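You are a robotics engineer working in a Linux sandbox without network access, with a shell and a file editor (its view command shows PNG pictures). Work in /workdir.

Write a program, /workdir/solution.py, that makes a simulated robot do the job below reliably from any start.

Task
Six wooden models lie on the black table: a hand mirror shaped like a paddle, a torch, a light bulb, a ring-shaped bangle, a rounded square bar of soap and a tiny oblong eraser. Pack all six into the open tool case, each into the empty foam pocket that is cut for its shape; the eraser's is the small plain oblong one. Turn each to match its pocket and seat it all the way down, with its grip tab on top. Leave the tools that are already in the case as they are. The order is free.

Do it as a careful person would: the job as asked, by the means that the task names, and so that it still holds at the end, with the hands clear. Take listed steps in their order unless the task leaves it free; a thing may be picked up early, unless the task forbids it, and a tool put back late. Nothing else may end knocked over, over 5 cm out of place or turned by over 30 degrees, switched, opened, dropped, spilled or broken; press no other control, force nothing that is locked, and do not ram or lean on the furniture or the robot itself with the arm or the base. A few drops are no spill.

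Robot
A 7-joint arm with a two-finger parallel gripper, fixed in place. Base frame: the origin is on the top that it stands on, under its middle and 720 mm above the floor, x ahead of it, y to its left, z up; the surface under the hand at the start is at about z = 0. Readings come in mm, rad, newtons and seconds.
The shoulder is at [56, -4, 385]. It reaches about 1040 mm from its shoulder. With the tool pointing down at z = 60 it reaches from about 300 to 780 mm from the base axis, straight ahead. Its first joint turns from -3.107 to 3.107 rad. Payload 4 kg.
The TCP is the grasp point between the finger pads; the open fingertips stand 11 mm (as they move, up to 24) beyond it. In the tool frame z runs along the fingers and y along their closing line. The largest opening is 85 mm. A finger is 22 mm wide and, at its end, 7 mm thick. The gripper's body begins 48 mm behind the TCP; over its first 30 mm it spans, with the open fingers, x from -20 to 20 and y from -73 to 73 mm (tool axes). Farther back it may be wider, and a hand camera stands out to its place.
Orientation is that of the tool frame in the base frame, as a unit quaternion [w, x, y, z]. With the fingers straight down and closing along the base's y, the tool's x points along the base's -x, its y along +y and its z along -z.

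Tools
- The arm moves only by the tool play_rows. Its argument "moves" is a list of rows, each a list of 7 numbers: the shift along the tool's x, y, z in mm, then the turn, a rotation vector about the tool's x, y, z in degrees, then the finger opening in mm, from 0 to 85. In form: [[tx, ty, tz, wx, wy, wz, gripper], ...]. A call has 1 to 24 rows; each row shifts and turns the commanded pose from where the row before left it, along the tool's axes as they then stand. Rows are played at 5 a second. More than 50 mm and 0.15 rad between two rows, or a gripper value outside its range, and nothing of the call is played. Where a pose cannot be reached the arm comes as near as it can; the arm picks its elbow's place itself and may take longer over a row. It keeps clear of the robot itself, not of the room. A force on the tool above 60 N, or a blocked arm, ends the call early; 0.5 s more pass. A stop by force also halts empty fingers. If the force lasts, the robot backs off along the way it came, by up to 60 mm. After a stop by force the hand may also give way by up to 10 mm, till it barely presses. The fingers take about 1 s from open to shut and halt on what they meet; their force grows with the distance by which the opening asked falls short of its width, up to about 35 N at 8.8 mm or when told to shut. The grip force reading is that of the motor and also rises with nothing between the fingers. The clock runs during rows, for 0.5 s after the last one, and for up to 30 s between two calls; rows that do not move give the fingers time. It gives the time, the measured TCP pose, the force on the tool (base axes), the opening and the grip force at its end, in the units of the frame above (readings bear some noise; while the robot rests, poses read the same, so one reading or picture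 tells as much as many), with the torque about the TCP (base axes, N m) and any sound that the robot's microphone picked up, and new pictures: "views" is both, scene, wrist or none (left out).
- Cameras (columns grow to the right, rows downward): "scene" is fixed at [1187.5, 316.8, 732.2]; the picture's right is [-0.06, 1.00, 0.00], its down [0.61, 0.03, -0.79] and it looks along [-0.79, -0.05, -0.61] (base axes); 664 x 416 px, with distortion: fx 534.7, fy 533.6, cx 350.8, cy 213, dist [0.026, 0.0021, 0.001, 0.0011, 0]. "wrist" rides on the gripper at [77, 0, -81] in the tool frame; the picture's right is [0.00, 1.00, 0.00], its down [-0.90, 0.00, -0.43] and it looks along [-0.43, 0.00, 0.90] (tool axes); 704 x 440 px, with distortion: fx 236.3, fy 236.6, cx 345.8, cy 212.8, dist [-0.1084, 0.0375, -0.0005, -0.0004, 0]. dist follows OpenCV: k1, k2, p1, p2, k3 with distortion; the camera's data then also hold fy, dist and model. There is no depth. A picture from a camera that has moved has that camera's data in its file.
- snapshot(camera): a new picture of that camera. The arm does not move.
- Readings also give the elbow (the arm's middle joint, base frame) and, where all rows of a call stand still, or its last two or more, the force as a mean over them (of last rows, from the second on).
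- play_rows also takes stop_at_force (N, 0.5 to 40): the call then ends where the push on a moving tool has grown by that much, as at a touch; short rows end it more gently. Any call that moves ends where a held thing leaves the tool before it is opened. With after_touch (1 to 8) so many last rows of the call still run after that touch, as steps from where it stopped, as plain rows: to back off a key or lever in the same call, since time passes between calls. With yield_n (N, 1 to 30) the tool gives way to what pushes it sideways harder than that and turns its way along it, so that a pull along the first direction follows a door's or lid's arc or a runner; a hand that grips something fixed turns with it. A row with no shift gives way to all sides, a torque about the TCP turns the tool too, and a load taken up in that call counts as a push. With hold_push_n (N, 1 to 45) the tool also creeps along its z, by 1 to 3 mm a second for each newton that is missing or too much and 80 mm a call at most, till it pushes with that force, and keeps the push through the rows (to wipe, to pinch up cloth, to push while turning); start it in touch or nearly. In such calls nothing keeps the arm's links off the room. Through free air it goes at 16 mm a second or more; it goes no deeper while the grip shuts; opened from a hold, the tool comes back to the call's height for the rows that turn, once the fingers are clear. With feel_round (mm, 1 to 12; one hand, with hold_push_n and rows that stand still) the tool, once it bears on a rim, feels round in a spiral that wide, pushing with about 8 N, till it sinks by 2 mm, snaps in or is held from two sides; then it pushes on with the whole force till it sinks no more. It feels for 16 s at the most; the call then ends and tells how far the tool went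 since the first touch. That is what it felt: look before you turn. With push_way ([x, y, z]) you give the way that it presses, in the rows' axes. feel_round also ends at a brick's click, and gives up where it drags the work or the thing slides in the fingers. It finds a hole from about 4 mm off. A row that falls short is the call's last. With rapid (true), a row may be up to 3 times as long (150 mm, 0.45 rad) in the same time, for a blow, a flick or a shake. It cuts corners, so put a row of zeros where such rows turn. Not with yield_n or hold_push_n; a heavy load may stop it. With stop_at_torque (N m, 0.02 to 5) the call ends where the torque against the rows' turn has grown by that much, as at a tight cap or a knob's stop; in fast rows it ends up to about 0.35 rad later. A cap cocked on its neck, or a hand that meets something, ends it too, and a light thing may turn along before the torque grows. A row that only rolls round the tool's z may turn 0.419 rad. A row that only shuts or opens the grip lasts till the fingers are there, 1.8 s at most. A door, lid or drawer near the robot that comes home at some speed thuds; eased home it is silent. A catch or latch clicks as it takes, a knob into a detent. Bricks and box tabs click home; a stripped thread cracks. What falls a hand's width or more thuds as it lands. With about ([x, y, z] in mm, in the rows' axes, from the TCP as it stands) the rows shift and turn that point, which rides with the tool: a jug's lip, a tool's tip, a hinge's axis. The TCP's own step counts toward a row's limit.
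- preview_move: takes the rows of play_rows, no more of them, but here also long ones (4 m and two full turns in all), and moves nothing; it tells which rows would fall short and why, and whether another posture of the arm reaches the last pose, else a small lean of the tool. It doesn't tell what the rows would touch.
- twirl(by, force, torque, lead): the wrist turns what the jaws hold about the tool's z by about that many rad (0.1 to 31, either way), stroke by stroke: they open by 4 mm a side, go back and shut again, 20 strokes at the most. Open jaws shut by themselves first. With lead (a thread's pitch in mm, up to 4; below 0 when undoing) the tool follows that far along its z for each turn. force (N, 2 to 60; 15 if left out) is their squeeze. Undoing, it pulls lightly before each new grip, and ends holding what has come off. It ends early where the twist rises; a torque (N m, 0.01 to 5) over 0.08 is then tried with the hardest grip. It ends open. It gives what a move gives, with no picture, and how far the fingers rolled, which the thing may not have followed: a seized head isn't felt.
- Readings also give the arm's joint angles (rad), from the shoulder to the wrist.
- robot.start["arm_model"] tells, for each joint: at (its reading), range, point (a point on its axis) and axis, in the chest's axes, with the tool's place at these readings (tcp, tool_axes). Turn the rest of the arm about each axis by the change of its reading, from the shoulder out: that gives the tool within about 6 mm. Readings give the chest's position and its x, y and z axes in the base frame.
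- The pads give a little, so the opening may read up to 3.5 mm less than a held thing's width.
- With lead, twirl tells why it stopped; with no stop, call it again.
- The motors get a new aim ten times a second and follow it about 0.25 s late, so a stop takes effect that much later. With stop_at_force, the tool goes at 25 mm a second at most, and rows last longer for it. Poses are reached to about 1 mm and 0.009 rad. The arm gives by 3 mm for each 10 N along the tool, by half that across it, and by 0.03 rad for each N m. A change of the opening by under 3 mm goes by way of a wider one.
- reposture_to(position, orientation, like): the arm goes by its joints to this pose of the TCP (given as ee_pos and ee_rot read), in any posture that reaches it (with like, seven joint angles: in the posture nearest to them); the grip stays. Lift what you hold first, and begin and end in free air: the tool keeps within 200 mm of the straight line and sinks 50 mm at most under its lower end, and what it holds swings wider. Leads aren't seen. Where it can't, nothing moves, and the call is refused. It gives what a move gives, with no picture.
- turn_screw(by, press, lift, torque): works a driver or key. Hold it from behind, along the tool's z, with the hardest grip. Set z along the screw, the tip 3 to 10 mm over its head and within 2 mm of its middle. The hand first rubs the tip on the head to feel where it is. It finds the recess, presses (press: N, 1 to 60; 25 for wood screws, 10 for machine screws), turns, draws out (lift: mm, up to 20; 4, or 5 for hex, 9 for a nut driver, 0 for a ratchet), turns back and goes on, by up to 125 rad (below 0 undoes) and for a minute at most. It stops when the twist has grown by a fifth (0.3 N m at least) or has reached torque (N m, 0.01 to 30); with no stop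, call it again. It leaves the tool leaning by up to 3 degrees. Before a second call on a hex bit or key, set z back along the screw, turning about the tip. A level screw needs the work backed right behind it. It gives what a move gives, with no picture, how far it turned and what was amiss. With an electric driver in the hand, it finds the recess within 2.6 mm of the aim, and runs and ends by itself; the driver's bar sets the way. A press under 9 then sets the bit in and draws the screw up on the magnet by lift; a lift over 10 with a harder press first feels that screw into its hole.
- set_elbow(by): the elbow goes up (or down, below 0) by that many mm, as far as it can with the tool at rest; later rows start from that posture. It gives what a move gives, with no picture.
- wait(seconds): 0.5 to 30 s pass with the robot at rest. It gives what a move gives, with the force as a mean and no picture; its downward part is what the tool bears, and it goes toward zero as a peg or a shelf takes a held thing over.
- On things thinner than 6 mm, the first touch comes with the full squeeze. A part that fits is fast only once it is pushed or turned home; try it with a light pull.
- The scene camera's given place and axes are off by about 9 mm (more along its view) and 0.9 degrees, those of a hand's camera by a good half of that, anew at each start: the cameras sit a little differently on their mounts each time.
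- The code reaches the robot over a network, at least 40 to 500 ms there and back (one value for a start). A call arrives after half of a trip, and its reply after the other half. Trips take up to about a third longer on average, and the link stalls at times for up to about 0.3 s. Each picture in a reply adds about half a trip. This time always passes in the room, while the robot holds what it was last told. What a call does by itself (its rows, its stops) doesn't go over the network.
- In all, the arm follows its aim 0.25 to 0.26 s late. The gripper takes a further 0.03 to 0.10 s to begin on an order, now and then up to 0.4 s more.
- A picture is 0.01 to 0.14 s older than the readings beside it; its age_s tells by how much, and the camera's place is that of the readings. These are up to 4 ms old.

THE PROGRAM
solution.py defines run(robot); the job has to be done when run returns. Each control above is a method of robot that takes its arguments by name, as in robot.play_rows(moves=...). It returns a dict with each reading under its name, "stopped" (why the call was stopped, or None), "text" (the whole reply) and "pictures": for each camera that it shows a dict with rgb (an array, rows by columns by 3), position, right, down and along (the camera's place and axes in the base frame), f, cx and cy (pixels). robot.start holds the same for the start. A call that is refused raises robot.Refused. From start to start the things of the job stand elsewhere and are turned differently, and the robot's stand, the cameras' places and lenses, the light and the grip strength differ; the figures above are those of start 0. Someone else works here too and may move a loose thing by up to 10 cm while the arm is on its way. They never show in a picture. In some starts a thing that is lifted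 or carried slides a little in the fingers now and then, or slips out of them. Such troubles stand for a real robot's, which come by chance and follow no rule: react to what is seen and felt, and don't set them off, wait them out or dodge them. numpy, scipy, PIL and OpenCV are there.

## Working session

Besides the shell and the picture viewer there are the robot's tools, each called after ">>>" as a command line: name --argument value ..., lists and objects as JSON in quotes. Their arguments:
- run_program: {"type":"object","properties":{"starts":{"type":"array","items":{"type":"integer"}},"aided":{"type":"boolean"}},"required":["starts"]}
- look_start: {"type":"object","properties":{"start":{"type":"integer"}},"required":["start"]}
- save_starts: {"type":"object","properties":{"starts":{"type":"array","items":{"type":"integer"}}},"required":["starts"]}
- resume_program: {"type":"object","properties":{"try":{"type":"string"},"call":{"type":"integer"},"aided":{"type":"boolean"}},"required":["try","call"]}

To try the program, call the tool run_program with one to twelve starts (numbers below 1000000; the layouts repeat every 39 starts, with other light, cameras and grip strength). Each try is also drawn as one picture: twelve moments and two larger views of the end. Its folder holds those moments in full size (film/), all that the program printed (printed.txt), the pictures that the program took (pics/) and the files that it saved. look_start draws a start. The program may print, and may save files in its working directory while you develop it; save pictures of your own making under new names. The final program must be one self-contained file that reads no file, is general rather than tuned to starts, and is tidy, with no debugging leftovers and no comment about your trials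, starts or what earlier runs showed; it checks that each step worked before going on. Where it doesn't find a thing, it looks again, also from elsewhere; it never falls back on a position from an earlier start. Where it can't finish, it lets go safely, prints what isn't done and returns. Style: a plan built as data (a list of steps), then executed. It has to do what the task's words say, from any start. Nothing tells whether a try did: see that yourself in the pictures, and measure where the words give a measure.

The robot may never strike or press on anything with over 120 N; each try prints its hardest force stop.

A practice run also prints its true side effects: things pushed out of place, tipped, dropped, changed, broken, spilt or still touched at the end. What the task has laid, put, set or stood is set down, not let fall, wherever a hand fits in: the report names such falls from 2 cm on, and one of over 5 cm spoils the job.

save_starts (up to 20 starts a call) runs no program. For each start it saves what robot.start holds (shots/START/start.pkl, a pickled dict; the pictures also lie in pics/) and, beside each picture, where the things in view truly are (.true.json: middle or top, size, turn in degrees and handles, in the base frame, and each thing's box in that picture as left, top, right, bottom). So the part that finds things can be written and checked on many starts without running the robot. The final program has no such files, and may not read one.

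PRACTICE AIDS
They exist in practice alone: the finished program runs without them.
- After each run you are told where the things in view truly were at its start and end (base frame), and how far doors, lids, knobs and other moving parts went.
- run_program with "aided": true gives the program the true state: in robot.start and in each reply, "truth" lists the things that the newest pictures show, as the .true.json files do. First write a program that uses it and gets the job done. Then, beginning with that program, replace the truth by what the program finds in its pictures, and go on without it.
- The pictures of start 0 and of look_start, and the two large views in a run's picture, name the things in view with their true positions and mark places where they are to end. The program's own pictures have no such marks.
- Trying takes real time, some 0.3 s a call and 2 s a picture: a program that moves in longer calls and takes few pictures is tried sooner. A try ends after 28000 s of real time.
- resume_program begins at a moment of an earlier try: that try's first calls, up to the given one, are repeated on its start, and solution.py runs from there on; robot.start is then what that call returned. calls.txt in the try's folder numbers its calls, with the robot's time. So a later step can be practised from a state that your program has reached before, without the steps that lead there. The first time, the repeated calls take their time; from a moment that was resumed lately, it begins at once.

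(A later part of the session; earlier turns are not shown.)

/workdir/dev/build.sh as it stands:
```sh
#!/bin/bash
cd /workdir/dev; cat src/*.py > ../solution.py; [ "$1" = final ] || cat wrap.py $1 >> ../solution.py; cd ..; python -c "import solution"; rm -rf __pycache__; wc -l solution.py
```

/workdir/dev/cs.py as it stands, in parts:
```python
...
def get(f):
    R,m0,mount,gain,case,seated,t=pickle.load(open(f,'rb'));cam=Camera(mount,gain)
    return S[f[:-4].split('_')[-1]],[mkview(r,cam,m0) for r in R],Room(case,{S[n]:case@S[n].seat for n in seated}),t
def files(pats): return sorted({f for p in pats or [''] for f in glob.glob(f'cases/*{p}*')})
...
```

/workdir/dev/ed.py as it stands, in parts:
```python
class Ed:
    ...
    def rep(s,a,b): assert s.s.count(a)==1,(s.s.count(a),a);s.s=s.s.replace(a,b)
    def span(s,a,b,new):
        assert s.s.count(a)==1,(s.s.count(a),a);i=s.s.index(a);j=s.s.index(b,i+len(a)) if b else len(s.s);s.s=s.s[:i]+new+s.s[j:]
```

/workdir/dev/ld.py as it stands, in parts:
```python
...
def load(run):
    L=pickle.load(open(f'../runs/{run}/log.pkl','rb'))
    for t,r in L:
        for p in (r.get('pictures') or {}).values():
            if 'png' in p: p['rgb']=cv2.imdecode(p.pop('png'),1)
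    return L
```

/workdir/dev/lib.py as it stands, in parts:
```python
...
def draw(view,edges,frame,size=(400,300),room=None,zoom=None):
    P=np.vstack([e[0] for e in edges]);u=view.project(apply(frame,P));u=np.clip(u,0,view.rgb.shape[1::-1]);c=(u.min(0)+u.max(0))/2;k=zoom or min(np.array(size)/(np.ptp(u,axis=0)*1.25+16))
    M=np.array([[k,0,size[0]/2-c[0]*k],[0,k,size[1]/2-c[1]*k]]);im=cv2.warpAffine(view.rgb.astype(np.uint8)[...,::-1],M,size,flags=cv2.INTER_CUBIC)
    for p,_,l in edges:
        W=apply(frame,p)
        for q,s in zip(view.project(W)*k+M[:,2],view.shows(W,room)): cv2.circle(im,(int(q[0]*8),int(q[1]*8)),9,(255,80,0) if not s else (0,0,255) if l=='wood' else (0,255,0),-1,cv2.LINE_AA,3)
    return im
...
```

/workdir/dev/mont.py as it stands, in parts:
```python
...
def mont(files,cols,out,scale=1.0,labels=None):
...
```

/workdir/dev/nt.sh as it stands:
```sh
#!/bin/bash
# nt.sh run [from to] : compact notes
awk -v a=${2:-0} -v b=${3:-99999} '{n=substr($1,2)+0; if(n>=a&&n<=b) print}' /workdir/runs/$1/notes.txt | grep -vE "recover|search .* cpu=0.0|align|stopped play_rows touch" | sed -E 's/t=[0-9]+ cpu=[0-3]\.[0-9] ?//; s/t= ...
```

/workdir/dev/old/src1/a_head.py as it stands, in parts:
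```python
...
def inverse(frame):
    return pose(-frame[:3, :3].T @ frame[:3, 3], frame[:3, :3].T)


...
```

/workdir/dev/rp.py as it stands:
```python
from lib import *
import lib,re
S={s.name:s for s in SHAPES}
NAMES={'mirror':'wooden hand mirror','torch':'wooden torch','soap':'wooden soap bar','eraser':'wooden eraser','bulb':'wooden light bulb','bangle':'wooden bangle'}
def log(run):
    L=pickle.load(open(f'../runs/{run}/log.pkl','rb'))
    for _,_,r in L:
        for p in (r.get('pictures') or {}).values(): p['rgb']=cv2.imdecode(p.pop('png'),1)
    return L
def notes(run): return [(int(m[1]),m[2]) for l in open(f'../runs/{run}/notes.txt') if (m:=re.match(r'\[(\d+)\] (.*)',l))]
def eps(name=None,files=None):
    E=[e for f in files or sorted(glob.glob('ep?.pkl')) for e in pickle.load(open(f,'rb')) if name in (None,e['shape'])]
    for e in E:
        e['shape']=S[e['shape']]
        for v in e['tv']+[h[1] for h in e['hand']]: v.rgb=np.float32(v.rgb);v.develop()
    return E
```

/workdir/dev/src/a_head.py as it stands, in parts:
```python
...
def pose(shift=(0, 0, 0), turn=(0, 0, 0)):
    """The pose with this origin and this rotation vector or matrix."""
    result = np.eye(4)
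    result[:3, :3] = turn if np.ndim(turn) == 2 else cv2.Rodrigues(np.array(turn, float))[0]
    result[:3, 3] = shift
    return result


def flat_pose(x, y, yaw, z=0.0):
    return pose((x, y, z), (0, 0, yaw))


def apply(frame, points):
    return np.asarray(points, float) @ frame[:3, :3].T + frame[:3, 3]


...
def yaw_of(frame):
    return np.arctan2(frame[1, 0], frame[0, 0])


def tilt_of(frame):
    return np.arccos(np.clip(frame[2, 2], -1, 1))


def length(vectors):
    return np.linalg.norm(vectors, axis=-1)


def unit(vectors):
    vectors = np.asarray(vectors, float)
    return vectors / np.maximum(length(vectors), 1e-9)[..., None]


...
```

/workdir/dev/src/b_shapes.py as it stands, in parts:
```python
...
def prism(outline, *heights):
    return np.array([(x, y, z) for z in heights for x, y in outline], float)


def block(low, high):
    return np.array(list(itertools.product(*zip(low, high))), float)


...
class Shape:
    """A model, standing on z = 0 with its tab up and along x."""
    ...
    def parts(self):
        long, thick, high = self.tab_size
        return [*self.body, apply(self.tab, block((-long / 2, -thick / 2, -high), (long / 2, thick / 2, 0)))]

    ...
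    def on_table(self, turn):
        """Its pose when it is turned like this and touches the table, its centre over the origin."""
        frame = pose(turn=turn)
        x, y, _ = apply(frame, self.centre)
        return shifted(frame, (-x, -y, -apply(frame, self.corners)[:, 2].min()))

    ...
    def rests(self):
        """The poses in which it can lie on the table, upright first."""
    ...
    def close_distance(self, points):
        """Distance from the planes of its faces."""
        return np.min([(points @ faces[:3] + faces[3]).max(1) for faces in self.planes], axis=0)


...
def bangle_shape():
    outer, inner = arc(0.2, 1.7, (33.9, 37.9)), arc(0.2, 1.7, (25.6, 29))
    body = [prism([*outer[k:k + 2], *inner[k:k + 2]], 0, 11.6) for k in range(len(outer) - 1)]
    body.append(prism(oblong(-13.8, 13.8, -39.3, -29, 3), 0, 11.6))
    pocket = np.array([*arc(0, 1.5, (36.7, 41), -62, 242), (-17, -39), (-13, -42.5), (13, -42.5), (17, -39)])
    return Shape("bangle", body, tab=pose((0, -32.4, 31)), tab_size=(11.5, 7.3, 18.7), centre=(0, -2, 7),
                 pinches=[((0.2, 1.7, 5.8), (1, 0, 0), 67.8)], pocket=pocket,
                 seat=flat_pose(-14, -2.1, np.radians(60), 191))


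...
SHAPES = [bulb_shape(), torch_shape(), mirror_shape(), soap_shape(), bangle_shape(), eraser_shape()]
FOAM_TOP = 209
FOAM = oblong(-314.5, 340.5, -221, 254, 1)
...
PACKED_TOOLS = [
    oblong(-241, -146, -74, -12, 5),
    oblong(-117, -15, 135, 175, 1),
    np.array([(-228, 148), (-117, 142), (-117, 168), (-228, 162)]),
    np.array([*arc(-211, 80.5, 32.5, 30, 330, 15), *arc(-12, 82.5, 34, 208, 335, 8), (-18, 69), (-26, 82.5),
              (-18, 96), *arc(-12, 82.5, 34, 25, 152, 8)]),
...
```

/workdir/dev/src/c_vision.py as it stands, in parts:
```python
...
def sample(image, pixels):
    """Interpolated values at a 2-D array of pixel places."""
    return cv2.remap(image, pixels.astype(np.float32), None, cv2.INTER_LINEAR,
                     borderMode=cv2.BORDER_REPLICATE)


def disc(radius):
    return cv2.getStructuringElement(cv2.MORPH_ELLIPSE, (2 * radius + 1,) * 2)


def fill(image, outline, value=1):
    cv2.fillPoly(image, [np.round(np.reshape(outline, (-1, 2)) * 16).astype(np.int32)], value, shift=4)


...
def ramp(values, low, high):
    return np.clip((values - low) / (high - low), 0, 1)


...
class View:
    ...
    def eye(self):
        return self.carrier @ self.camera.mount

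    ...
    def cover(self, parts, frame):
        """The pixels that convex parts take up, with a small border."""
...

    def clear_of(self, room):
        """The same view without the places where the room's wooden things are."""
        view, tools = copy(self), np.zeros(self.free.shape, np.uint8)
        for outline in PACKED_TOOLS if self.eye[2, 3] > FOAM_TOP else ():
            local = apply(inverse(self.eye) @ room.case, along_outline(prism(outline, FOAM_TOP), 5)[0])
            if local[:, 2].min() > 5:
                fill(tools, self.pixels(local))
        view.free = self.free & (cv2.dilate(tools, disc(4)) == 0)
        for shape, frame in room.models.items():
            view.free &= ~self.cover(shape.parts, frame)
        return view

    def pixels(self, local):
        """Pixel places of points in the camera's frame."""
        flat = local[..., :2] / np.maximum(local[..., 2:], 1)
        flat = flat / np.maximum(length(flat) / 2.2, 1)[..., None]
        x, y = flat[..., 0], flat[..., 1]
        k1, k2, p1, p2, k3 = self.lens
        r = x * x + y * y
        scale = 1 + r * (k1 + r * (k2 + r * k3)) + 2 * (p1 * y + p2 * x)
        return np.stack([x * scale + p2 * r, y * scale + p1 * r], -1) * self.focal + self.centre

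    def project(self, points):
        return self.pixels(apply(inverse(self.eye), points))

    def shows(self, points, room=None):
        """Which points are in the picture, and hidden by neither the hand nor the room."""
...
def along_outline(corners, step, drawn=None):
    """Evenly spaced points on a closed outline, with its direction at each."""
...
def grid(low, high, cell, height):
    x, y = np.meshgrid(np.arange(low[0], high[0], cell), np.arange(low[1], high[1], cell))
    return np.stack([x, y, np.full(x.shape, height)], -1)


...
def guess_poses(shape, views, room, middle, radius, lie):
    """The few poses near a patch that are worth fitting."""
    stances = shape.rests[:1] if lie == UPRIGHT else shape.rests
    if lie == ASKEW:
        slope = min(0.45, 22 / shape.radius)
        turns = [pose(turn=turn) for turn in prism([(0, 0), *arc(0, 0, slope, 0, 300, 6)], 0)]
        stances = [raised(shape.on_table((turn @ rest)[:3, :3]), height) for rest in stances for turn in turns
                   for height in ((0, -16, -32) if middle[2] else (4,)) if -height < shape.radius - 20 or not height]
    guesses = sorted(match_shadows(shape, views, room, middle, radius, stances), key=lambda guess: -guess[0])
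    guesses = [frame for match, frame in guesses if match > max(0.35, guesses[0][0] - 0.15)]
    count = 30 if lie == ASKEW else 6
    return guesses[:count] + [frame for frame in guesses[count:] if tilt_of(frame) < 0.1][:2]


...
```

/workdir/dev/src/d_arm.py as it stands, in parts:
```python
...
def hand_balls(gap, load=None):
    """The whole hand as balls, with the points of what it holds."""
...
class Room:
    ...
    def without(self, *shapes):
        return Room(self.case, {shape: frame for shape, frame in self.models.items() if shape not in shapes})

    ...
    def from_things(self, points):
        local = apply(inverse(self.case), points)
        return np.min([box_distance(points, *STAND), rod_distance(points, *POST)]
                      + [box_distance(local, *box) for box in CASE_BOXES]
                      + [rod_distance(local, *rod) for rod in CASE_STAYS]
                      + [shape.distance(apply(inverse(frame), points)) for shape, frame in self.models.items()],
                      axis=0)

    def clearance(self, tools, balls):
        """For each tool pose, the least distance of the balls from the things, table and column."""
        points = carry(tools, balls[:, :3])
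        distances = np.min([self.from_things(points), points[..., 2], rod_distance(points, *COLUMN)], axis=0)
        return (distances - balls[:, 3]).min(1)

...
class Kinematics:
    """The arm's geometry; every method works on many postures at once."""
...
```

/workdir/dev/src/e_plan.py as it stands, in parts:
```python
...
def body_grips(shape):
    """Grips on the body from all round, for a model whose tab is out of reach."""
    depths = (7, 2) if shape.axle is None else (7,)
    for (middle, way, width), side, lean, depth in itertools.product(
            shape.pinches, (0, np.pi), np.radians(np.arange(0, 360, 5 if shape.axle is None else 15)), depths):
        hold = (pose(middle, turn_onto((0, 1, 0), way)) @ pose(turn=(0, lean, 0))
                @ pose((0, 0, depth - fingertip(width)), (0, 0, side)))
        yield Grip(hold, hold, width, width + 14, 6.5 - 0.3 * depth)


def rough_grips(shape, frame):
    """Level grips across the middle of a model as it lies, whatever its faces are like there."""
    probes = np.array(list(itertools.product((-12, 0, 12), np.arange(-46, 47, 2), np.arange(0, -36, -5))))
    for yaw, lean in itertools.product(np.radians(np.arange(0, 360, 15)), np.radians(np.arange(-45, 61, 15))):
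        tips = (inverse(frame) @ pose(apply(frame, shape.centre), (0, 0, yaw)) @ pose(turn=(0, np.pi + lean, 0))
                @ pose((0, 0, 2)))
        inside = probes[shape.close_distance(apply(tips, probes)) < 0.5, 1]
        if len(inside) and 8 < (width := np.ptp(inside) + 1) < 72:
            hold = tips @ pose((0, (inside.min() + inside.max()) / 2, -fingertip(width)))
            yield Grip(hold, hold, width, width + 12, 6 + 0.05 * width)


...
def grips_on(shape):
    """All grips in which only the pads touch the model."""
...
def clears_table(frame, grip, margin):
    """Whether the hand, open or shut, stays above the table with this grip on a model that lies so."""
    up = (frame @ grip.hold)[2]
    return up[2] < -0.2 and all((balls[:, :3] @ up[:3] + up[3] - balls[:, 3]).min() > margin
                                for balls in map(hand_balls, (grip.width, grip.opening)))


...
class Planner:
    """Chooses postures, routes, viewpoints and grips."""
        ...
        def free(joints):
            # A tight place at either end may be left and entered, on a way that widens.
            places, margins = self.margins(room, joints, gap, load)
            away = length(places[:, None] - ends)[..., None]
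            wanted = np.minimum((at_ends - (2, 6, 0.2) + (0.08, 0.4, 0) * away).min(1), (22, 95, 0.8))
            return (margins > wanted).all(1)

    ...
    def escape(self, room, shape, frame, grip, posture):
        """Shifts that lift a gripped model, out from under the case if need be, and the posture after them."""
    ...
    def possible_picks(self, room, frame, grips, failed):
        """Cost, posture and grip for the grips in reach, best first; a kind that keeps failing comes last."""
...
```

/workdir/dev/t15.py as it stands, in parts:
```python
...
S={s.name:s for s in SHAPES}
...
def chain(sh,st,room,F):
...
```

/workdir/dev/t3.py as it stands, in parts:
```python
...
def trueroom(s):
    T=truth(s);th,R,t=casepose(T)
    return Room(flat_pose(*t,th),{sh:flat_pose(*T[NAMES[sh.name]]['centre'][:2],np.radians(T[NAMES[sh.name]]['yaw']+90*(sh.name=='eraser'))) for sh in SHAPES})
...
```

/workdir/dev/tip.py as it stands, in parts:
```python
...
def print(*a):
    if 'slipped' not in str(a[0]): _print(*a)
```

```bash
cd /workdir/dev; export OMP_NUM_THREADS=1 OPENBLAS_NUM_THREADS=1; ./build.sh; cat ep.py t21.py lib.py | head -120; cat > t22.py <<'E'
from cs import *
import collections
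D=collections.defaultdict(list)
for f in files([]):
    sh,V,room,t=get(f)
    foam=apply(room.case,grid((-300,195),(330,240),10,FOAM_TOP))
    for v in V:
        s=v.shows(foam)
        if s.sum()>50 and v.eye[2,3]>300: D[f[6:].split('_')[0]+f[6:].split('_')[1]].append(np.percentile(sample(v.rgb,v.project(foam))[s][:,0],[50,95]))
for k,v in D.items(): print(k,np.min(v,0).round(),np.max(v,0).round())
E
python t22.py
```

```text
1827 solution.py
"""episodes from logs: per run camera, case; per grasp: table views, in-hand views"""
from rp import *
import ast
def setup(run):
    L=log(run);N=notes(run);m0=mount0(L[0][2]);cam=Camera(m0)
    end=next(i for i,t in N if t.startswith('measure_case'))
    idx=[i for i in range(1,end+1) if 'wrist' in (L[i][2].get('pictures') or {})][-4:]
    t=next(x for i in idx+[0] for x in L[i][2]['truth'] if x['name']=='mirror pocket')
    case=flat_pose(*t['top'][:2],np.radians(t['yaw']))@flat_pose(6,96.8,0)
    views=[mkview(L[i][2],cam,m0) for i in idx]
    foam=apply(case,grid((-300,195),(330,240),10,FOAM_TOP))
    red,_,blue=np.median(np.vstack([sample(v.rgb,v.project(foam))[v.shows(foam)] for v in views]),0);cam.blue_gain=red/blue
    for v in views: v.develop()
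    for reaches in ((14,12,10,8,6),(8,6,6,4),(4,3,2,2)): case=fit_case(views,case,(10,10,5,.01,.01,.05),reaches,SHAPES,mount_spread=(5,5,6,.01,.01,.01)).frame
    return L,N,m0,cam,case
def pics(L,a,b): return [i for i in range(a+1,b+1) if 'wrist' in (L[i][2].get('pictures') or {})]
def tr(L,i,sh): return next((x for x in L[i][2].get('truth') or [] if x['name']==NAMES[sh.name]),None)
def episodes(run):
    L,N,m0,cam,case=setup(run);room=Room(case);E=[];prev=0;e=None
    for i,t in N:
        w=t.split()
        if w[0]=='inspect': e=dict(run=run,shape=S[w[1]],table=pics(L,prev,i),hand=[])
        elif w[0]=='choose_grip': e['grip']=' '.join(w[4:7])
        elif w[0]=='approach': e['table']+=pics(L,prev,i)
        elif w[0]=='grasp':
            e['tool']=tool_pose(L[i][2]);e['gi']=i
            e['tv']=[mkview(L[k][2],cam,m0) for k in e['table']]
            f=find_models([e['shape']],e['tv'][:-1],room,room.level_under(e['tool'][:3,3]),False)
            if e['shape'] in f and 'twist=0.0' in e['grip']:
                e['frame']=fit_model(e['shape'],e['tv'],f[e['shape']],room).frame;e['room']=room;E.append(e)
        elif w[0]=='measure_load' and 'done' not in e: e['hand'].append((i,mkview(L[i][2],cam,m0),tr(L,i,e['shape'])))
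        elif w[0]=='confirm': e['done']=1
        if w[0] not in('REFUSED','QERR','SOUND','stopped'): prev=i
    return E
if __name__=='__main__':
    import sys
    E=[e for r in sys.argv[2:] for e in episodes(r)]
    for e in E:
        e['shape']=e['shape'].name
        for v in e['tv']+[h[1] for h in e['hand']]:
            v.rgb=v.rgb.astype(np.uint8);del v.wood,v.solid,v.shade,v.free
    pickle.dump(E,open(sys.argv[1],'wb'));print(len(E))
"""t21 run:from:to:shape ... : crops round the true place in the wrist pictures of these calls"""
from ep import *
import sys
ims=[];labs=[];C={}
for a in sys.argv[1:]:
    run,i,j,n=a.split(':');sh=S[n]
    if run not in C: C={run:setup(run)}
    L,N,m0,cam,case=C[run]
    for k in pics(L,int(i),int(j)):
        t=tr(L,k,sh)
        if not t: continue
        v=mkview(L[k][2],cam,m0);P=np.array(t['centre'])+block([-sh.radius*.8]*3,[sh.radius*.8]*3)
        ims.append(draw(v,[(P,P,'x')],np.eye(4),(250,200)));labs.append(f"{run[9:]}:{k} {n} t{t['tilt']}")
mont(ims[:18],6,'m1.png',1,labs)
import glob,pickle,time,json,os
for f in sorted(glob.glob(os.path.dirname(os.path.abspath(__file__))+'/src/*.py')): exec(compile(open(f).read(),f,'exec'))
from ld import load
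from mont import mont
np.set_printoptions(suppress=True,linewidth=200,precision=2)
def err(A,B):
    D=inverse(B)@A;return np.r_[D[:3,3],np.degrees(turn_vector(D))]
def mkview(r,cam,m0):
    p=r['pictures']['wrist'];return View(p,cam,pose(r['ee_pos'],picture_pose(p)[:3,:3]@m0[:3,:3].T),r['finger_gap'])
def mount0(r): return inverse(tool_pose(r))@picture_pose(r['pictures']['wrist'])
def draw(view,edges,frame,size=(400,300),room=None,zoom=None):
    P=np.vstack([e[0] for e in edges]);u=view.project(apply(frame,P));u=np.clip(u,0,view.rgb.shape[1::-1]);c=(u.min(0)+u.max(0))/2;k=zoom or min(np.array(size)/(np.ptp(u,axis=0)*1.25+16))
    M=np.array([[k,0,size[0]/2-c[0]*k],[0,k,size[1]/2-c[1]*k]]);im=cv2.warpAffine(view.rgb.astype(np.uint8)[...,::-1],M,size,flags=cv2.INTER_CUBIC)
    for p,_,l in edges:
        W=apply(frame,p)
        for q,s in zip(view.project(W)*k+M[:,2],view.shows(W,room)): cv2.circle(im,(int(q[0]*8),int(q[1]*8)),9,(255,80,0) if not s else (0,0,255) if l=='wood' else (0,255,0),-1,cv2.LINE_AA,3)
    return im
Planner.next_transfer=lambda s,room,sh:next(filter(None,s.transfers(room,sh)),None)
006start9 [206. 251.] [206. 251.]
007start14 [107. 149.] [155. 251.]
007start1 [113. 133.] [159. 255.]
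007start2 [106. 116.] [166. 253.]
007start7 [120. 134.] [170. 244.]
010start11 [133. 141.] [163. 170.]
011start20 [125. 140.] [197. 255.]
011start21 [113. 138.] [168. 214.]
011start23 [120. 136.] [164. 252.]
011start25 [107. 151.] [156. 255.]
```

```bash
cd /workdir/dev; export OMP_NUM_THREADS=1 OPENBLAS_NUM_THREADS=1; cp -r src old/src3; (python cs.py > o1.txt 2>&1 &) ; sleep 5; cat > e1.py <<'E'
from ed import Ed
with Ed('src/c_vision.py') as e:
    e.span('    def clear_of(self, room):','    def pixels(self, local):','''    def cover_foam(self, outlines, room):
        """The pixels that outlines on the foam take up."""
        covered = np.zeros(self.free.shape, np.uint8)
        for outline in outlines if self.eye[2, 3] > FOAM_TOP else ():
            local = apply(inverse(self.eye) @ room.case, along_outline(prism(outline, FOAM_TOP), 5)[0])
            if local[:, 2].max() > 5:
                fill(covered, self.pixels(local[local[:, 2] > 5]))
        return covered

    def clear_of(self, room):
        """The same view without the room's wooden things, and with what outshines the foam taken for wood."""
        view = copy(self)
        view.free = self.free & (cv2.dilate(self.cover_foam(PACKED_TOOLS, room), disc(4)) == 0)
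        for shape, frame in room.models.items():
            view.free &= ~self.cover(shape.parts, frame)
        foam, red = self.cover_foam([FOAM], room) > 0, self.rgb[..., 0]
        if (foam & view.free).any():
            bright = foam * ramp(red, min(np.median(red[foam & view.free]) + 30, 200), 250)
            view.wood = np.float32(np.dstack([self.wood, np.maximum(self.wood[..., 0], bright)]))
        return view

''')
E
cat ed.py; python e1.py; grep -n "def pixels" -B4 src/c_vision.py; python cs.py > o2.txt 2>&1; cat o1.txt; echo; cat o2.txt
```

```text
class Ed:
    def __init__(s,p): s.p='/workdir/dev/'+p;s.s=open(s.p).read()
    def __enter__(s): return s
    def __exit__(s,t,*a):
        if t is None: open(s.p,'w').write(s.s)
    def rep(s,a,b): assert s.s.count(a)==1,(s.s.count(a),a);s.s=s.s.replace(a,b)
    def span(s,a,b,new):
        assert s.s.count(a)==1,(s.s.count(a),a);i=s.s.index(a);j=s.s.index(b,i+len(a)) if b else len(s.s);s.s=s.s[:i]+new+s.s[j:]
120-            bright = foam * ramp(red, min(np.median(red[foam & view.free]) + 30, 200), 250)
121-            view.wood = np.float32(np.dstack([self.wood, np.maximum(self.wood[..., 0], bright)]))
122-        return view
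123-
124:    def pixels(self, local):
007_1_340_bangle [-39. 231. 231.] t12 err 9 t17 31s
007_7_55_bulb [-45. 496.  27.] t74 err 14 t136 3s
011_20_226_torch [142. 149. 201.] t38 err 4 t56 49s
011_20_327_mirror [215.  -0. 239.] t13 NONE 12s
011_20_56_bulb [195. 346.   8.] t93 err 16 t134 2s
011_21_353_bangle [ -8. 208. 226.] t2 err 520 t148 50s

007_7_55_bulb [-45. 496.  27.] t74 err 14 t136 3s
011_20_327_mirror [215.  -0. 239.] t13 NONE 11s
011_20_56_bulb [195. 346.   8.] t93 err 16 t134 2s
011_23_451_bangle [  35. -106.  213.] t161 NONE 0s
011_23_574_bangle [  35. -106.  213.] t161 NONE 0s
011_23_611_eraser [-120.   35.  150.] t0 NONE 0s
011_25_57_bulb [-178.  777.   16.] t110 NONE 32s
55 5.7
```

```bash
cd /workdir/dev; export OMP_NUM_THREADS=1 OPENBLAS_NUM_THREADS=1; sleep 60; cat o1.txt; cat > t22.py <<'E'
from cs import *
import sys
ims=[];labs=[]
for f in files(sys.argv[1:]):
    sh,V,room,t=get(f)
    for v in V:
        P=np.array(t['centre'])+block([-sh.radius*.8]*3,[sh.radius*.8]*3)
        ims.append(draw(v,[(P,P,'x')],np.eye(4),(300,240)));labs.append(f[9:-4])
mont(ims,4,'m1.png',1,labs)
E
python t22.py 25_57_ 20_327 23_451 23_325
```

```text
007_1_340_bangle [-39. 231. 231.] t12 err 9 t17 31s
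007_7_55_bulb [-45. 496.  27.] t74 err 14 t136 3s
011_20_226_torch [142. 149. 201.] t38 err 4 t56 49s
011_20_327_mirror [215.  -0. 239.] t13 NONE 12s
011_20_56_bulb [195. 346.   8.] t93 err 16 t134 2s
011_21_353_bangle [ -8. 208. 226.] t2 err 520 t148 50s
011_23_325_mirror [217.  60. 238.] t13 err 14 t27 15s
011_23_451_bangle [  35. -106.  213.] t161 NONE 0s
011_23_574_bangle [  35. -106.  213.] t161 NONE 0s
011_23_611_eraser [-120.   35.  150.] t0 NONE 0s
```

View /workdir/dev/m1.png

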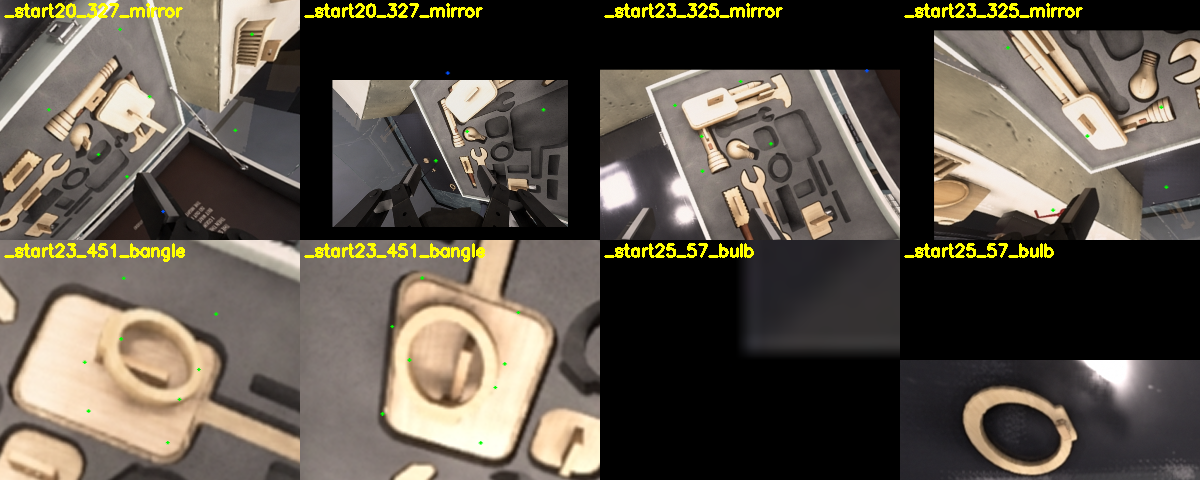

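```bash
cd /workdir/dev; export OMP_NUM_THREADS=1 OPENBLAS_NUM_THREADS=1; sed -i 's/((0, -16, -32) if middle\[2\] else (4,)) if -height < shape.radius - 20 or not height\]/((12, 0, -16, -32) if middle[2] else (4,)) if -height < shape.radius - 20]/' src/c_vision.py; grep -n "for height in" src/c_vision.py; python - <<'E'
import sys;sys.path.insert(0,'.')
from lib import *
print([(s.name,s.radius) for s in SHAPES])
E
python cs.py mirror; cat t15.py; ./nt.sh 011_start25 | tail -60 | cut -c1-200
```

```text
410:                   for height in ((12, 0, -16, -32) if middle[2] else (4,)) if -height < shape.radius - 20]
[('bulb', np.float64(54.56039134056195)), ('torch', np.float64(116.69761502087496)), ('mirror', np.float64(172.92047305047487)), ('soap', np.float64(37.09014698630158)), ('bangle', np.float64(42.18530549847897)), ('eraser', np.float64(25.542758269223786))]
011_20_327_mirror [215.  -0. 239.] t13 NONE 11s
9 1.7
"""t15 shapes n [seed0] : offline planning from random landing poses"""
from t3 import *
import sys
S={s.name:s for s in SHAPES}
def scenario(sh,seed):
    rng=np.random.default_rng(seed+1000*SHAPES.index(sh));s=int(rng.integers(28))
    st=pickle.load(open(f'../shots/{s}/start.pkl','rb'));room=trueroom(s)
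    for o in SHAPES[:SHAPES.index(sh)]: room.models[o]=room.case@o.seat
    a=(inverse(room.case)@room.models[sh])[:2,3];b=sh.seat[:2,3]
    low=[r for r in sh.rests if apply(r,sh.centre)[2]<sh.centre[2]+22 and tilt_of(r)<3]
    if sh.name=='bulb': low=[sh.on_table(a_*sh.axle[:3,0]) for a_ in (0,1.33,-1.33,1.68,-1.68)]
    if sh.name=='torch': low=[sh.on_table(a_*sh.axle[:3,0]) for a_ in (0,2.05,-2.05)]
    while True:
        p=a+(b-a)*rng.uniform()+rng.normal(0,70,2);rest=low[0] if rng.uniform()<.3 else low[rng.integers(1,len(low))]
        foam=-300<p[0]<330 and -200<p[1]<240
        F=room.case@flat_pose(*p,rng.uniform(0,6.28),FOAM_TOP+.5 if foam else 0)@rest
        if room.without(sh).from_things(apply(F,sh.corners)).min()>0: return st,room,F,f"{sh.name} {seed} s{s} {p.round()} {'foam' if foam else 'table'} t{np.degrees(tilt_of(F)):.0f} y{np.degrees(yaw_of(inverse(room.case)@F)):.0f}"
def chain(sh,st,room,F):
    K=Kinematics(st);P=Planner(K);q=np.array(st['joint angles']);m=mount0(st);out=[];room.models[sh]=F
    for k in range(5):
        F=room.models[sh]
        v=next((v for v in P.viewpoints(room,q,m,apply(F,sh.centre),185+.4*sh.radius,.55,[],25)[:60:5] if P.route(room,q,v,85) is not None),None)
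        if v is None: return out+['NOVIEW']
        q=v;t=P.next_transfer(room,sh,q) if P.next_transfer.__code__.co_argcount>3 else P.next_transfer(room,sh)
        if t is None: return out+['NOGRIP']
        if P.route(room,q,t.ready,t.grip.opening) is None: return out+['NOROUTE']
        q=t.hover;G=room.case@t.goal
        if t.goal[2,3]>100: return out+['ok']
        out.append(f'w{t.grip.width:.0f}>{np.degrees(tilt_of(G)):.0f}')
        if sh.axle is None and tilt_of(G)<1.3: G=pose(G[:3,3]*(1,1,0),turn_onto(G[:3,2],(0,0,1)))@pose(turn=G[:3,:3])
        room.models[sh]=G
    return out+['LOOP']
if __name__=='__main__':
  for n in sys.argv[1].split(','):
    sh=S[n];R=[];t0=time.time()
    seeds=range(*map(int,sys.argv[2].split('-'))) if ',' not in sys.argv[2] else [int(x) for x in sys.argv[2].split(',') if x]
    for seed in seeds:
        st,room,F,d=scenario(sh,seed);o=chain(sh,st,room,F);R.append(len(o) if o[-1]=='ok' else 0)
        if o[-1]!='ok' or ',' in sys.argv[2]: print('  ',d,*o,flush=True)
    print(n,np.bincount(R),f'{(time.time()-t0)/len(R):.1f}s',flush=True)
[322] grip mirror w=7 lean=-0 goal=[-6 -97 189] tilt=0 
[326] approach mirror [0 0.7 1.8] yaw -0.1 tilt 4.7/5 true [525 77 237] z [207 268]
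[328] grasp mirror (6.8 27.9 [-0.5 0.6 0.5])
[330] ml  ([0.4 0.2 0.1 -0 -0.1 0.4] '[0.2 0.3 1] yaw -0.2 tilt 4.7/5 true [525 77 283] z [252 313]' 6.8 '0.75/0.5')
[332] ml  ([0.1 0.1 0.5 0 -0.2 0.4] '[0 0.3 1.5] yaw 0.1 tilt 0.2/0 true [492 -95 270] z [251 289]' 6.8 '0.94/0.6')
[334] ml  ([0.2 0.2 0.5 -0 -0.2 0.4] '[0.2 0 0.8] yaw -0.4 tilt 0.2/0 true [493 -97 235] z [216 253]' 6.8 '0.91/0.6')
[337] lower  ([-0.3 0.8 -0 -0.1 0.3 -0.1] [-1.2 -0.3 -0.4])
[345] confirm mirror ('[-0.6 1 0.8] yaw -0.4 tilt 0.7/0 true [493 -97 207] z [189 225]' 'seat' [-1 0.9 0.2 -0.4 0.6 0] 0.84)
[354] inspect soap [0.2 -0.5 -0.6] yaw -0.2 tilt 0/0 true [387 619 20] z [0 39]
[354] grip soap w=7 lean=5 goal=[80 -1 185] tilt=0 
[359] approach soap [-0.1 -0.7 -0.5] yaw -0 tilt 0/0 true [387 619 20] z [0 39]
[361] grasp soap (6.9 27.9 [-1 -0.7 -0.2])
[363] ml  ([-0.3 0.6 -0.2 -0.1 -0.1 0] '[0.1 -0.7 0.1] yaw 0.2 tilt 0.3/0 true [387 619 64] z [45 84]' 6.9 '0.89/0.7')
[369] DROP soap [96 41 436]
[370] SOUND heard: thud
[378] search soap 
[384] inspect soap [-0.4 0.7 0.9] yaw 0.2 tilt 0.3/0 true [607 1 228] z [209 248]
[384] grip soap w=7 lean=-0 goal=[80 -1 185] tilt=0 
[389] approach soap [-0.4 0.7 1.2] yaw 0.2 tilt 0.4/0 true [607 1 228] z [209 248]
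[391] grasp soap (6.8 28.1 [-0.2 -0.2 -0.4])
[393] ml  ([0.3 0.4 -0.7 -0 -0 0.3] '[-0.4 0.6 0.7] yaw 0 tilt 0.3/1 true [607 1 273] z [253 293]' 6.8 '0.99/0.6')
[395] ml  ([0.4 0.3 -0.7 -0 -0 0.2] '[-0.8 -0.4 0.6] yaw 0.4 tilt 0.3/0 true [580 -2 274] z [254 294]' 6.8 '0.95/0.7')
[397] ml  ([0.4 0.3 -0.7 -0 -0 0.1] '[-0.8 0.1 0.8] yaw -0.3 tilt 0.2/0 true [580 -1 236] z [216 256]' 6.8 '0.98/0.7')
[400] lower  ([-0 -0.2 -0.2 -0.1 -0.1 0.1] [-0.5 -0.5 0.9])
[408] confirm soap ('[-0.8 0.3 1.8] yaw 0 tilt 1.2/0 true [580 0 204] z [185 224]' 'seat' [-1.1 0.1 0.8 1 0.5 0.4] 0.84)
[415] inspect bangle [0.2 0.2 0.7] yaw 1.4 tilt 0/0 true [324 411 16] z [0 32]
[415] grip bangle w=7 lean=-0 goal=[-14 -2 191] tilt=0 
[419] approach bangle [0.2 -0 1.3] yaw 1.7 tilt 0.1/0 true [324 411 16] z [0 32]
[421] grasp bangle (7.3 27.9 [-0.6 0.2 0.5])
[423] ml  ([-0.4 0.4 0.2 -0 -0.1 -0.1] '[0.2 -0.3 1.3] yaw 0.7 tilt 0.1/0 true [324 411 61] z [45 77]' 6.5 '0.91/0.8')
[427] DROP bangle [4 322 437]
[428] SOUND heard: thud thud
[437] search bangle 
[446] inspect bangle [-0.4 -0.2 1.5] yaw 1 tilt 0.1/0 true [325 321 16] z [0 32]
[446] grip bangle w=7 lean=-30 esc=[-12 22 45] goal=[-14 -2 191] tilt=0 
[451] approach bangle [-0.3 -0.1 2.4] yaw 1 tilt 0.1/0 true [325 321 16] z [0 32]
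[453] grasp bangle (6.8 27.8 [0 -0.4 -0.2])
[457] ml  ([-0.3 0.5 0.6 0 0 -0] '[0.3 -0.3 1.6] yaw -0 tilt 0.2/0 true [312 343 61] z [45 77]' 6.8 '0.89/0.9')
[459] REFUSED reposture_to it found no way there; nothing moved
[463] ml  ([-0.2 -0.1 0.4 0 0.1 0] '[0.5 -0.5 2.3] yaw 0.5 tilt 0/0 true [485 0 268] z [252 284]' 6.8 '0.86/0.3')
[465] ml  ([-0.1 0.3 0.4 -0.1 -0.2 -0.1] '[-0.4 0.3 2.4] yaw 0.7 tilt 0.3/0 true [485 -2 231] z [215 247]' 6.8 '0.80/0.7')
[468] lower  ([-0.7 -0.3 1.3 0 -0.2 0.4] [-0.4 -0.9 0.4])
[477] confirm bangle ('[-0.1 -0.3 2.4] yaw 1.2 tilt 0.6/0 true [485 -2 207] z [191 223]' 'seat' [-1 -0.1 1.7 0.5 0.2 0.8] 0.73)
[484] inspect eraser [0.1 -0.4 0.5] yaw -1.4 tilt 0.1/0 true [195 687 16] z [0 31]
[484] grip eraser w=5 lean=-5 goal=[-96 -47 193] tilt=0 
[492] approach eraser [-0 -0.3 0.6] yaw -1.6 tilt 0.1/0 true [195 687 16] z [0 31]
[494] grasp eraser (4.7 25.6 [0.3 0.3 -0.1])
[496] ml  ([-1 0.5 0.3 -0 -0.1 -0.1] '[0.5 1 1.2] yaw -0.5 tilt 0.1/0 true [195 686 60] z [45 76]' 4.7 '0.88/0.6')
[501] DROP eraser [-4 399 340]
[502] SOUND heard: thud
[510] search eraser 
[520] inspect eraser [-1.1 0.7 0.1] yaw 0.4 tilt 0/0 true [593 279 16] z [0 31]
[520] SETBACK grip no grip on it can be reached
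[530] SETBACK confirm it is not all the way down in its pocket
[530] review  
[535] search bulb 
[546] inspect bulb cpu=107.9 [-1.2 -0.4 2.7] yaw 1.5 tilt 51/55 true [566 91 200] z [150 251]
[546] SETBACK grip no grip on it can be reached
[553] inspect eraser [-1.3 0.8 0.3] yaw -0.4 tilt 0/0 true [593 279 16] z [0 31]
[553] SETBACK grip no grip on it can be reached
```

```bash
cd /workdir/dev; export OMP_NUM_THREADS=1 OPENBLAS_NUM_THREADS=1; cat > e1.py <<'E'
from ed import Ed
with Ed('src/e_plan.py') as e:
    e.rep('''    """Grips on the body from all round, for a model whose tab is out of reach."""
    depths = (7, 2) if shape.axle is None else (7,)
    for (middle, way, width), side, lean, depth in itertools.product(
            shape.pinches, (0, np.pi), np.radians(np.arange(0, 360, 5 if shape.axle is None else 15)), depths):
''','''    """Grips from all round on the body and the ends of the tab, for a model that does not stand upright."""
    pinches = [*shape.pinches, (shape.tab[:3, 3], shape.tab[:3, 0], shape.tab_size[0])]
    depths, pitch = ((7, 2), 5) if shape.axle is None else ((7,), 15)
    for (middle, way, width), side, lean, depth in itertools.product(
            pinches, (0, np.pi), np.radians(np.arange(0, 360, pitch)), depths):
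''')
E
cat > t23.py <<'E'
"""rollers rolled in their own pockets"""
from t15 import *
for n in ('bulb','torch'):
  sh=S[n]
  for s in (25,3):
    for roll in (-58,-46,-35,-20,20,35,46,58):
        if n=='torch' and abs(roll)>50: continue
        st=pickle.load(open(f'../shots/{s}/start.pkl','rb'));room=trueroom(s)
        for o in SHAPES[:SHAPES.index(sh)]: room.models[o]=room.case@o.seat
        F=room.case@sh.seat@sh.axle@pose(turn=(np.radians(roll),0,0))@inverse(sh.axle)
        print(n,s,roll,*chain(sh,st,room,F),end=' | ',flush=True)
    print()
E
python t23.py > o1.txt & sleep 3; python e1.py; python t23.py; wait; cat o1.txt
```

```text
bulb 25 -58 NOGRIP | bulb 25 -46 ok | bulb 25 -35 ok | bulb 25 -20 ok | bulb 25 20 ok | bulb 25 35 ok | bulb 25 46 ok | bulb 25 58 NOGRIP | 
bulb 3 -58 NOGRIP | bulb 3 -46 ok | bulb 3 -35 ok | bulb 3 -20 ok | bulb 3 20 ok | bulb 3 35 ok | bulb 3 46 ok | bulb 3 58 NOGRIP | 
torch 25 -46 ok | torch 25 -35 ok | torch 25 -20 ok | torch 25 20 ok | torch 25 35 ok | torch 25 46 ok | 
torch 3 -46 ok | torch 3 -35 ok | torch 3 -20 ok | torch 3 20 ok | torch 3 35 ok | torch 3 46 ok | 
bulb 25 -58 NOGRIP | bulb 25 -46 ok | bulb 25 -35 ok | bulb 25 -20 ok | bulb 25 20 ok | bulb 25 35 ok | bulb 25 46 ok | bulb 25 58 NOGRIP | 
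bulb 3 -58 NOGRIP | bulb 3 -46 ok | bulb 3 -35 ok | bulb 3 -20 ok | bulb 3 20 ok | bulb 3 35 ok | bulb 3 46 ok | bulb 3 58 NOGRIP | 
torch 25 -46 ok | torch 25 -35 ok | torch 25 -20 ok | torch 25 20 ok | torch 25 35 ok | torch 25 46 ok | 
torch 3 -46 ok | torch 3 -35 ok | torch 3 -20 ok | torch 3 20 ok | torch 3 35 ok | torch 3 46 ok | 
```

```bash
cd /workdir/dev; export OMP_NUM_THREADS=1 OPENBLAS_NUM_THREADS=1; cat > t22.py <<'E'
from t15 import *
sh=S['bulb'];s=25
st=pickle.load(open(f'../shots/{s}/start.pkl','rb'));room=trueroom(s)
P=Planner(Kinematics(st))
for roll in (52,58):
  F=room.case@sh.seat@sh.axle@pose(turn=(np.radians(roll),0,0))@inverse(sh.axle)
  print(apply(F,sh.parts[-1])[:,2])
  for g in body_grips(sh):
    if g.width<30 and (F@g.hold)[2,2]<-.75:
        b=hand_balls(g.width+3)
        print(roll,round((F@g.hold)[2,2],2),round((sh.close_distance(apply(g.hold,b[:,:3]))-b[:,3]).min(),1),room.without(sh).clearance((F@g.hold)[None],hand_balls(g.opening)).round(1),end=' | ')
  print()
E
python t22.py
```

```text
[208.6  220.66 214.3  226.36 202.31 214.37 208.01 220.07]
52 -0.78 1.5 [-3.9] | 52 -0.9 1.5 [-2.6] | 52 -0.96 1.5 [-1.] | 52 -0.96 1.5 [-1.2] | 52 -0.89 1.5 [-2.7] | 52 -0.76 1.5 [-4.] | 52 -0.78 1.5 [-3.9] | 52 -0.9 1.5 [-2.6] | 52 -0.96 1.5 [-1.] | 52 -0.96 1.5 [-1.2] | 52 -0.89 1.5 [-2.7] | 52 -0.76 1.5 [-4.] | 
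[206.25 216.65 212.39 222.79 199.89 210.29 206.02 216.43]
58 -0.83 1.5 [-7.3] | 58 -0.93 1.5 [-5.9] | 58 -0.97 1.5 [-4.2] | 58 -0.94 1.5 [-5.7] | 58 -0.85 1.5 [-7.2] | 58 -0.83 1.5 [-7.3] | 58 -0.93 1.5 [-5.9] | 58 -0.97 1.5 [-4.2] | 58 -0.94 1.5 [-5.7] | 58 -0.85 1.5 [-7.2] | 
```

```bash
cd /workdir/dev; export OMP_NUM_THREADS=1 OPENBLAS_NUM_THREADS=1; cat > e1.py <<'E'
from ed import Ed
with Ed('src/e_plan.py') as e:
    e.span('    pinches = [*shape.pinches, (shape.tab','        hold = (pose(middle, turn_onto','''    depths, pitch = ((7, 2), 5) if shape.axle is None else ((7,), 15)
    pinches = [(*pinch, depth) for pinch in shape.pinches for depth in depths]
    pinches += [(shape.tab[:3, 3], shape.tab[:3, 0], shape.tab_size[0], depth) for depth in (5, 1)]
    for (middle, way, width, depth), side, lean in itertools.product(
            pinches, (0, np.pi), np.radians(np.arange(0, 360, pitch))):
''')
E
python e1.py; cat > t24.py <<'E'
"""models close to the front wall of the case"""
from t15 import *
for n in sys.argv[1].split(','):
  sh=S[n]
  for y in map(int,sys.argv[2].split(',')):
   for ri in map(int,sys.argv[3].split(',')):
    out=[]
    for k,yaw in enumerate(range(5,365,30)):
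        s=(25,3,7,10)[k%4];x=(90,-60,0)[k%3]
        st=pickle.load(open(f'../shots/{s}/start.pkl','rb'));room=trueroom(s)
        for o in SHAPES[:SHAPES.index(sh)]: room.models[o]=room.case@o.seat
        rest=sh.rests[ri] if sh.axle is None or not ri else sh.on_table({'bulb':1.68,'torch':2.05}[n]*sh.axle[:3,0]*(-1)**ri)
        F=room.case@flat_pose(x,y,np.radians(yaw+k//6*15))@rest
        if room.without(sh).from_things(apply(F,sh.corners)).min()<-2: out.append('.');continue
        o=chain(sh,st,room,F);out.append(str(len(o)) if o[-1]=='ok' else o[-1][2])
    print(n,y,f't{np.degrees(tilt_of(rest)):.0f}',*out,flush=True)
E
python t24.py eraser 250,265,280,295 0,1,3 > o1.txt & sed -i 's/(-58,-46,-35,-20,20,35,46,58)/(-58,-52,55,61)/' t23.py; python t23.py; python t24.py soap,bangle 265,280,295 0; wait; cat o1.txt
```

```text
bulb 25 -58 w26>0 ok | bulb 25 -52 ok | bulb 25 55 w26>0 ok | bulb 25 61 NOGRIP | 
bulb 3 -58 w26>0 ok | bulb 3 -52 ok | bulb 3 55 w26>0 ok | bulb 3 61 NOGRIP | 


soap 265 t0 G G G V G 2 G G 2 2 G G
soap 280 t0 1 2 2 G 2 2 2 G 1 1 2 G
soap 295 t0 1 1 2 2 1 1 1 2 1 1 2 2
bangle 265 t0 G G G G 2 1 1 G 2 G G G
bangle 280 t0 G G G G 1 1 1 2 2 2 G G
bangle 295 t0 G G 2 G 1 1 1 1 1 2 2 G
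eraser 250 t0 G G G V G G G G G G G G
eraser 250 t93 G G G V G G G G G G G G
eraser 250 t127 G G G V G G G G G G G G
eraser 265 t0 G 2 G V 2 G G G 2 2 2 G
eraser 265 t93 G 2 G V 2 2 G G 3 3 2 G
eraser 265 t127 G 3 G V 3 3 G G 3 3 4 G
eraser 280 t0 1 2 2 G 2 2 2 G 1 1 2 G
eraser 280 t93 3 3 2 G 1 2 G G 2 2 3 G
eraser 280 t127 3 3 3 G 3 2 2 G 3 3 3 G
eraser 295 t0 1 1 2 G 2 1 1 2 1 1 2 2
eraser 295 t93 3 3 3 G 1 2 3 3 2 2 2 3
eraser 295 t127 3 3 3 G 3 2 2 3 3 3 4 3
```

```bash
cd /workdir/dev; export OMP_NUM_THREADS=1 OPENBLAS_NUM_THREADS=1; cat > t22.py <<'E'
from t15 import *
def dbg(n,y,k,ri=0):
    sh=S[n];yaw=5+30*k;s=(25,3,7,10)[k%4];x=(90,-60,0)[k%3]
    st=pickle.load(open(f'../shots/{s}/start.pkl','rb'));room=trueroom(s)
    for o in SHAPES[:SHAPES.index(sh)]: room.models[o]=room.case@o.seat
    F=room.case@flat_pose(x,y,np.radians(yaw+k//6*15))@sh.rests[ri];room=room.without(sh)
    P=Planner(Kinematics(st));o=[]
    for G in (grips_on(sh),list(rough_grips(sh,F))):
        G=[g for g in G if clears_table(F,g,1.5)]
        c=np.array([room.clearance((F@g.reach)[None],hand_balls(g.opening))[0] for g in G])
        picks=P.possible_picks(room,F,G,())
        esc=sum(P.escape(room,sh,F,g,q)[0] is not None for _,q,g in picks[:12])
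        o+=[len(G),'clear',(c>0).sum(),c.max().round(1),'picks',len(picks),'esc',esc,'|']
    print(n,y,k,'s',s,F[:2,3].round(),*o)
for k in range(4): dbg('eraser',250,k)
for k in (0,2,3,5,6,7): dbg('eraser',265,k)
for k in (3,7,11): dbg('eraser',280,k)
for k in (0,1,2,10): dbg('bangle',280,k)
for k in (0,1,2,6): dbg('soap',265,k)
print([ (s,trueroom(s).case[:2,3].round().tolist(),round(np.degrees(yaw_of(trueroom(s).case)))) for s in range(28)])
E
python t22.py
```

```text
eraser 250 0 s 25 [590. 250.] 446 clear 0 -1.8 picks 0 esc 0 | 120 clear 0 -38.3 picks 0 esc 0 |
eraser 250 1 s 3 [440. 100.] 446 clear 0 -14.3 picks 0 esc 0 | 120 clear 0 -38.8 picks 0 esc 0 |
eraser 250 2 s 7 [500. 300.] 446 clear 0 -5.6 picks 0 esc 0 | 120 clear 0 -39.2 picks 0 esc 0 |
eraser 250 3 s 10 [ 400. -590.] 446 clear 0 -4.6 picks 0 esc 0 | 120 clear 0 -39.1 picks 0 esc 0 |
eraser 265 0 s 25 [590. 265.] 446 clear 4 1.5 picks 0 esc 0 | 120 clear 0 -23.3 picks 0 esc 0 |
eraser 265 2 s 7 [500. 315.] 446 clear 3 1.2 picks 0 esc 0 | 120 clear 0 -24.2 picks 0 esc 0 |
eraser 265 3 s 10 [ 415. -590.] 446 clear 7 1.8 picks 0 esc 0 | 120 clear 0 -24.1 picks 0 esc 0 |
eraser 265 5 s 3 [500. 115.] 446 clear 0 -0.9 picks 0 esc 0 | 120 clear 0 -23.7 picks 0 esc 0 |
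eraser 265 6 s 7 [590. 315.] 446 clear 2 0.8 picks 0 esc 0 | 120 clear 0 -23.5 picks 0 esc 0 |
eraser 265 7 s 10 [ 415. -440.] 446 clear 2 1.3 picks 0 esc 0 | 120 clear 0 -23.9 picks 0 esc 0 |
eraser 280 3 s 10 [ 430. -590.] 446 clear 27 10.0 picks 0 esc 0 | 120 clear 0 -9.1 picks 0 esc 0 |
eraser 280 7 s 10 [ 430. -440.] 446 clear 15 9.3 picks 0 esc 0 | 120 clear 0 -8.9 picks 0 esc 0 |
eraser 280 11 s 10 [ 430. -500.] 446 clear 26 8.5 picks 0 esc 0 | 120 clear 0 -8.4 picks 0 esc 0 |
bangle 280 0 s 25 [590. 282.] 428 clear 0 -2.2 picks 0 esc 0 | 36 clear 0 -37.4 picks 0 esc 0 |
bangle 280 1 s 3 [439. 132.] 428 clear 0 -10.7 picks 0 esc 0 | 36 clear 0 -38.5 picks 0 esc 0 |
bangle 280 2 s 7 [498. 331.] 428 clear 0 -0.2 picks 0 esc 0 | 36 clear 0 -39.1 picks 0 esc 0 |
bangle 280 10 s 7 [441. 332.] 428 clear 0 -4.7 picks 0 esc 0 | 36 clear 0 -38.5 picks 0 esc 0 |
soap 265 0 s 25 [590. 265.] 562 clear 2 2.6 picks 0 esc 0 | 112 clear 1 2.5 picks 0 esc 0 |
soap 265 1 s 3 [440. 115.] 562 clear 0 -7.7 picks 0 esc 0 | 112 clear 0 -6.6 picks 0 esc 0 |
soap 265 2 s 7 [500. 315.] 562 clear 0 -2.6 picks 0 esc 0 | 112 clear 1 1.2 picks 0 esc 0 |
soap 265 6 s 7 [590. 315.] 562 clear 0 -4.0 picks 0 esc 0 | 112 clear 1 1.6 picks 0 esc 0 |
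[(0, [500.0, 0.0], 0), (1, [500.0, 100.0], 0), (2, [672.0, 36.0], 45), (3, [500.0, -150.0], 0), (4, [300.0, 650.0], -180), (5, [813.0, -106.0], 45), (6, [500.0, -50.0], 0), (7, [500.0, 50.0], 0), (8, [813.0, -105.0], 45), (9, [500.0, -450.0], 0), (10, [150.0, -500.0], -90), (11, [300.0, 650.0], 180), (12, [500.0, 50.0], 0), (13, [500.0, 0.0], 0), (14, [500.0, -150.0], 0), (15, [743.0, -35.0], 45), (16, [500.0, 100.0], 0), (17, [500.0, 0.0], 0), (18, [500.0, -50.0], 0), (19, [813.0, -105.0], 45), (20, [508.0, -2.0], 0), (21, [500.0, 50.0], 0), (22, [150.0, -500.0], -90), (23, [500.0, 50.0], 0), (24, [500.0, 100.0], 0), (25, [500.0, 0.0], 0), (26, [150.0, -500.0], -90), (27, [500.0, -50.0], 0)]
```

```bash
cd /workdir/dev; export OMP_NUM_THREADS=1 OPENBLAS_NUM_THREADS=1; cat > e1.py <<'E'
from ed import Ed
with Ed('src/e_plan.py') as e:
    e.span('    for yaw, lean in itertools.product(np.radians(np.arange(0, 360, 15)), np.radians(np.arange(-45','        inside = probes','''    middle = apply(frame, shape.centre)
    height = middle[2] - apply(frame, shape.corners)[:, 2].min()
    for yaw, lean in np.radians(list(itertools.product(range(0, 360, 15), (-45, -30, -15, 0, 15, 30, 45, 55, 65)))):
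        back = max((2.5 + 11 * abs(np.sin(lean)) - height), -2)
        tips = inverse(frame) @ pose(middle + (0, 0, back), (0, 0, yaw)) @ pose(turn=(0, np.pi + lean, 0))
''')
with Ed('src/b_shapes.py') as e:
    e.rep('''    return Shape("bangle", body, tab=pose((0, -32.4, 31)), tab_size=(11.5, 7.3, 18.7), centre=(0, -2, 7),
                 pinches=[((0.2, 1.7, 5.8), (1, 0, 0), 67.8)], pocket=pocket,
                 seat=flat_pose(-14, -2.1, np.radians(60), 191))
''','''    pinches = [((*(a + b) / 2, 5.8), unit((*(a - b), 0)), length(a - b))
               for a, b in [(outer[0], outer[12]), *zip(outer[:13:3], inner[:13:3])]]
    return Shape("bangle", body, tab=pose((0, -32.4, 31)), tab_size=(11.5, 7.3, 18.7), centre=(0, -2, 7),
                 pinches=pinches, pocket=pocket, seat=flat_pose(-14, -2.1, np.radians(60), 191))
''')
E
python e1.py; python t24.py eraser 250,265,280,295 0,1 > o1.txt & python t24.py soap,bangle 265,280,295 0; wait; cat o1.txt
```

```text
soap 265 t0 G 2 G V 2 2 G G 2 2 G G
soap 280 t0 1 2 2 G 2 2 2 G 1 1 2 G
soap 295 t0 1 1 2 2 1 1 1 2 1 1 2 2
bangle 265 t0 G 2 G G 2 1 1 G 2 G 2 G
bangle 280 t0 2 2 2 G 1 1 1 2 2 2 2 G
bangle 295 t0 2 2 2 G 1 1 1 1 1 2 2 2
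eraser 250 t0 G 2 G V 2 2 G G G G G G
eraser 250 t93 G G G V 2 G G G G G G G
eraser 265 t0 2 2 2 V 2 2 G G 2 2 2 G
eraser 265 t93 3 2 G V 2 3 G G 3 3 2 G
eraser 280 t0 1 2 2 G 2 2 2 2 1 1 2 G
eraser 280 t93 3 3 2 G 1 2 3 3 2 2 3 G
eraser 295 t0 1 1 2 G 2 1 1 2 1 1 2 2
eraser 295 t93 3 3 3 G 1 2 3 3 2 2 2 3
```

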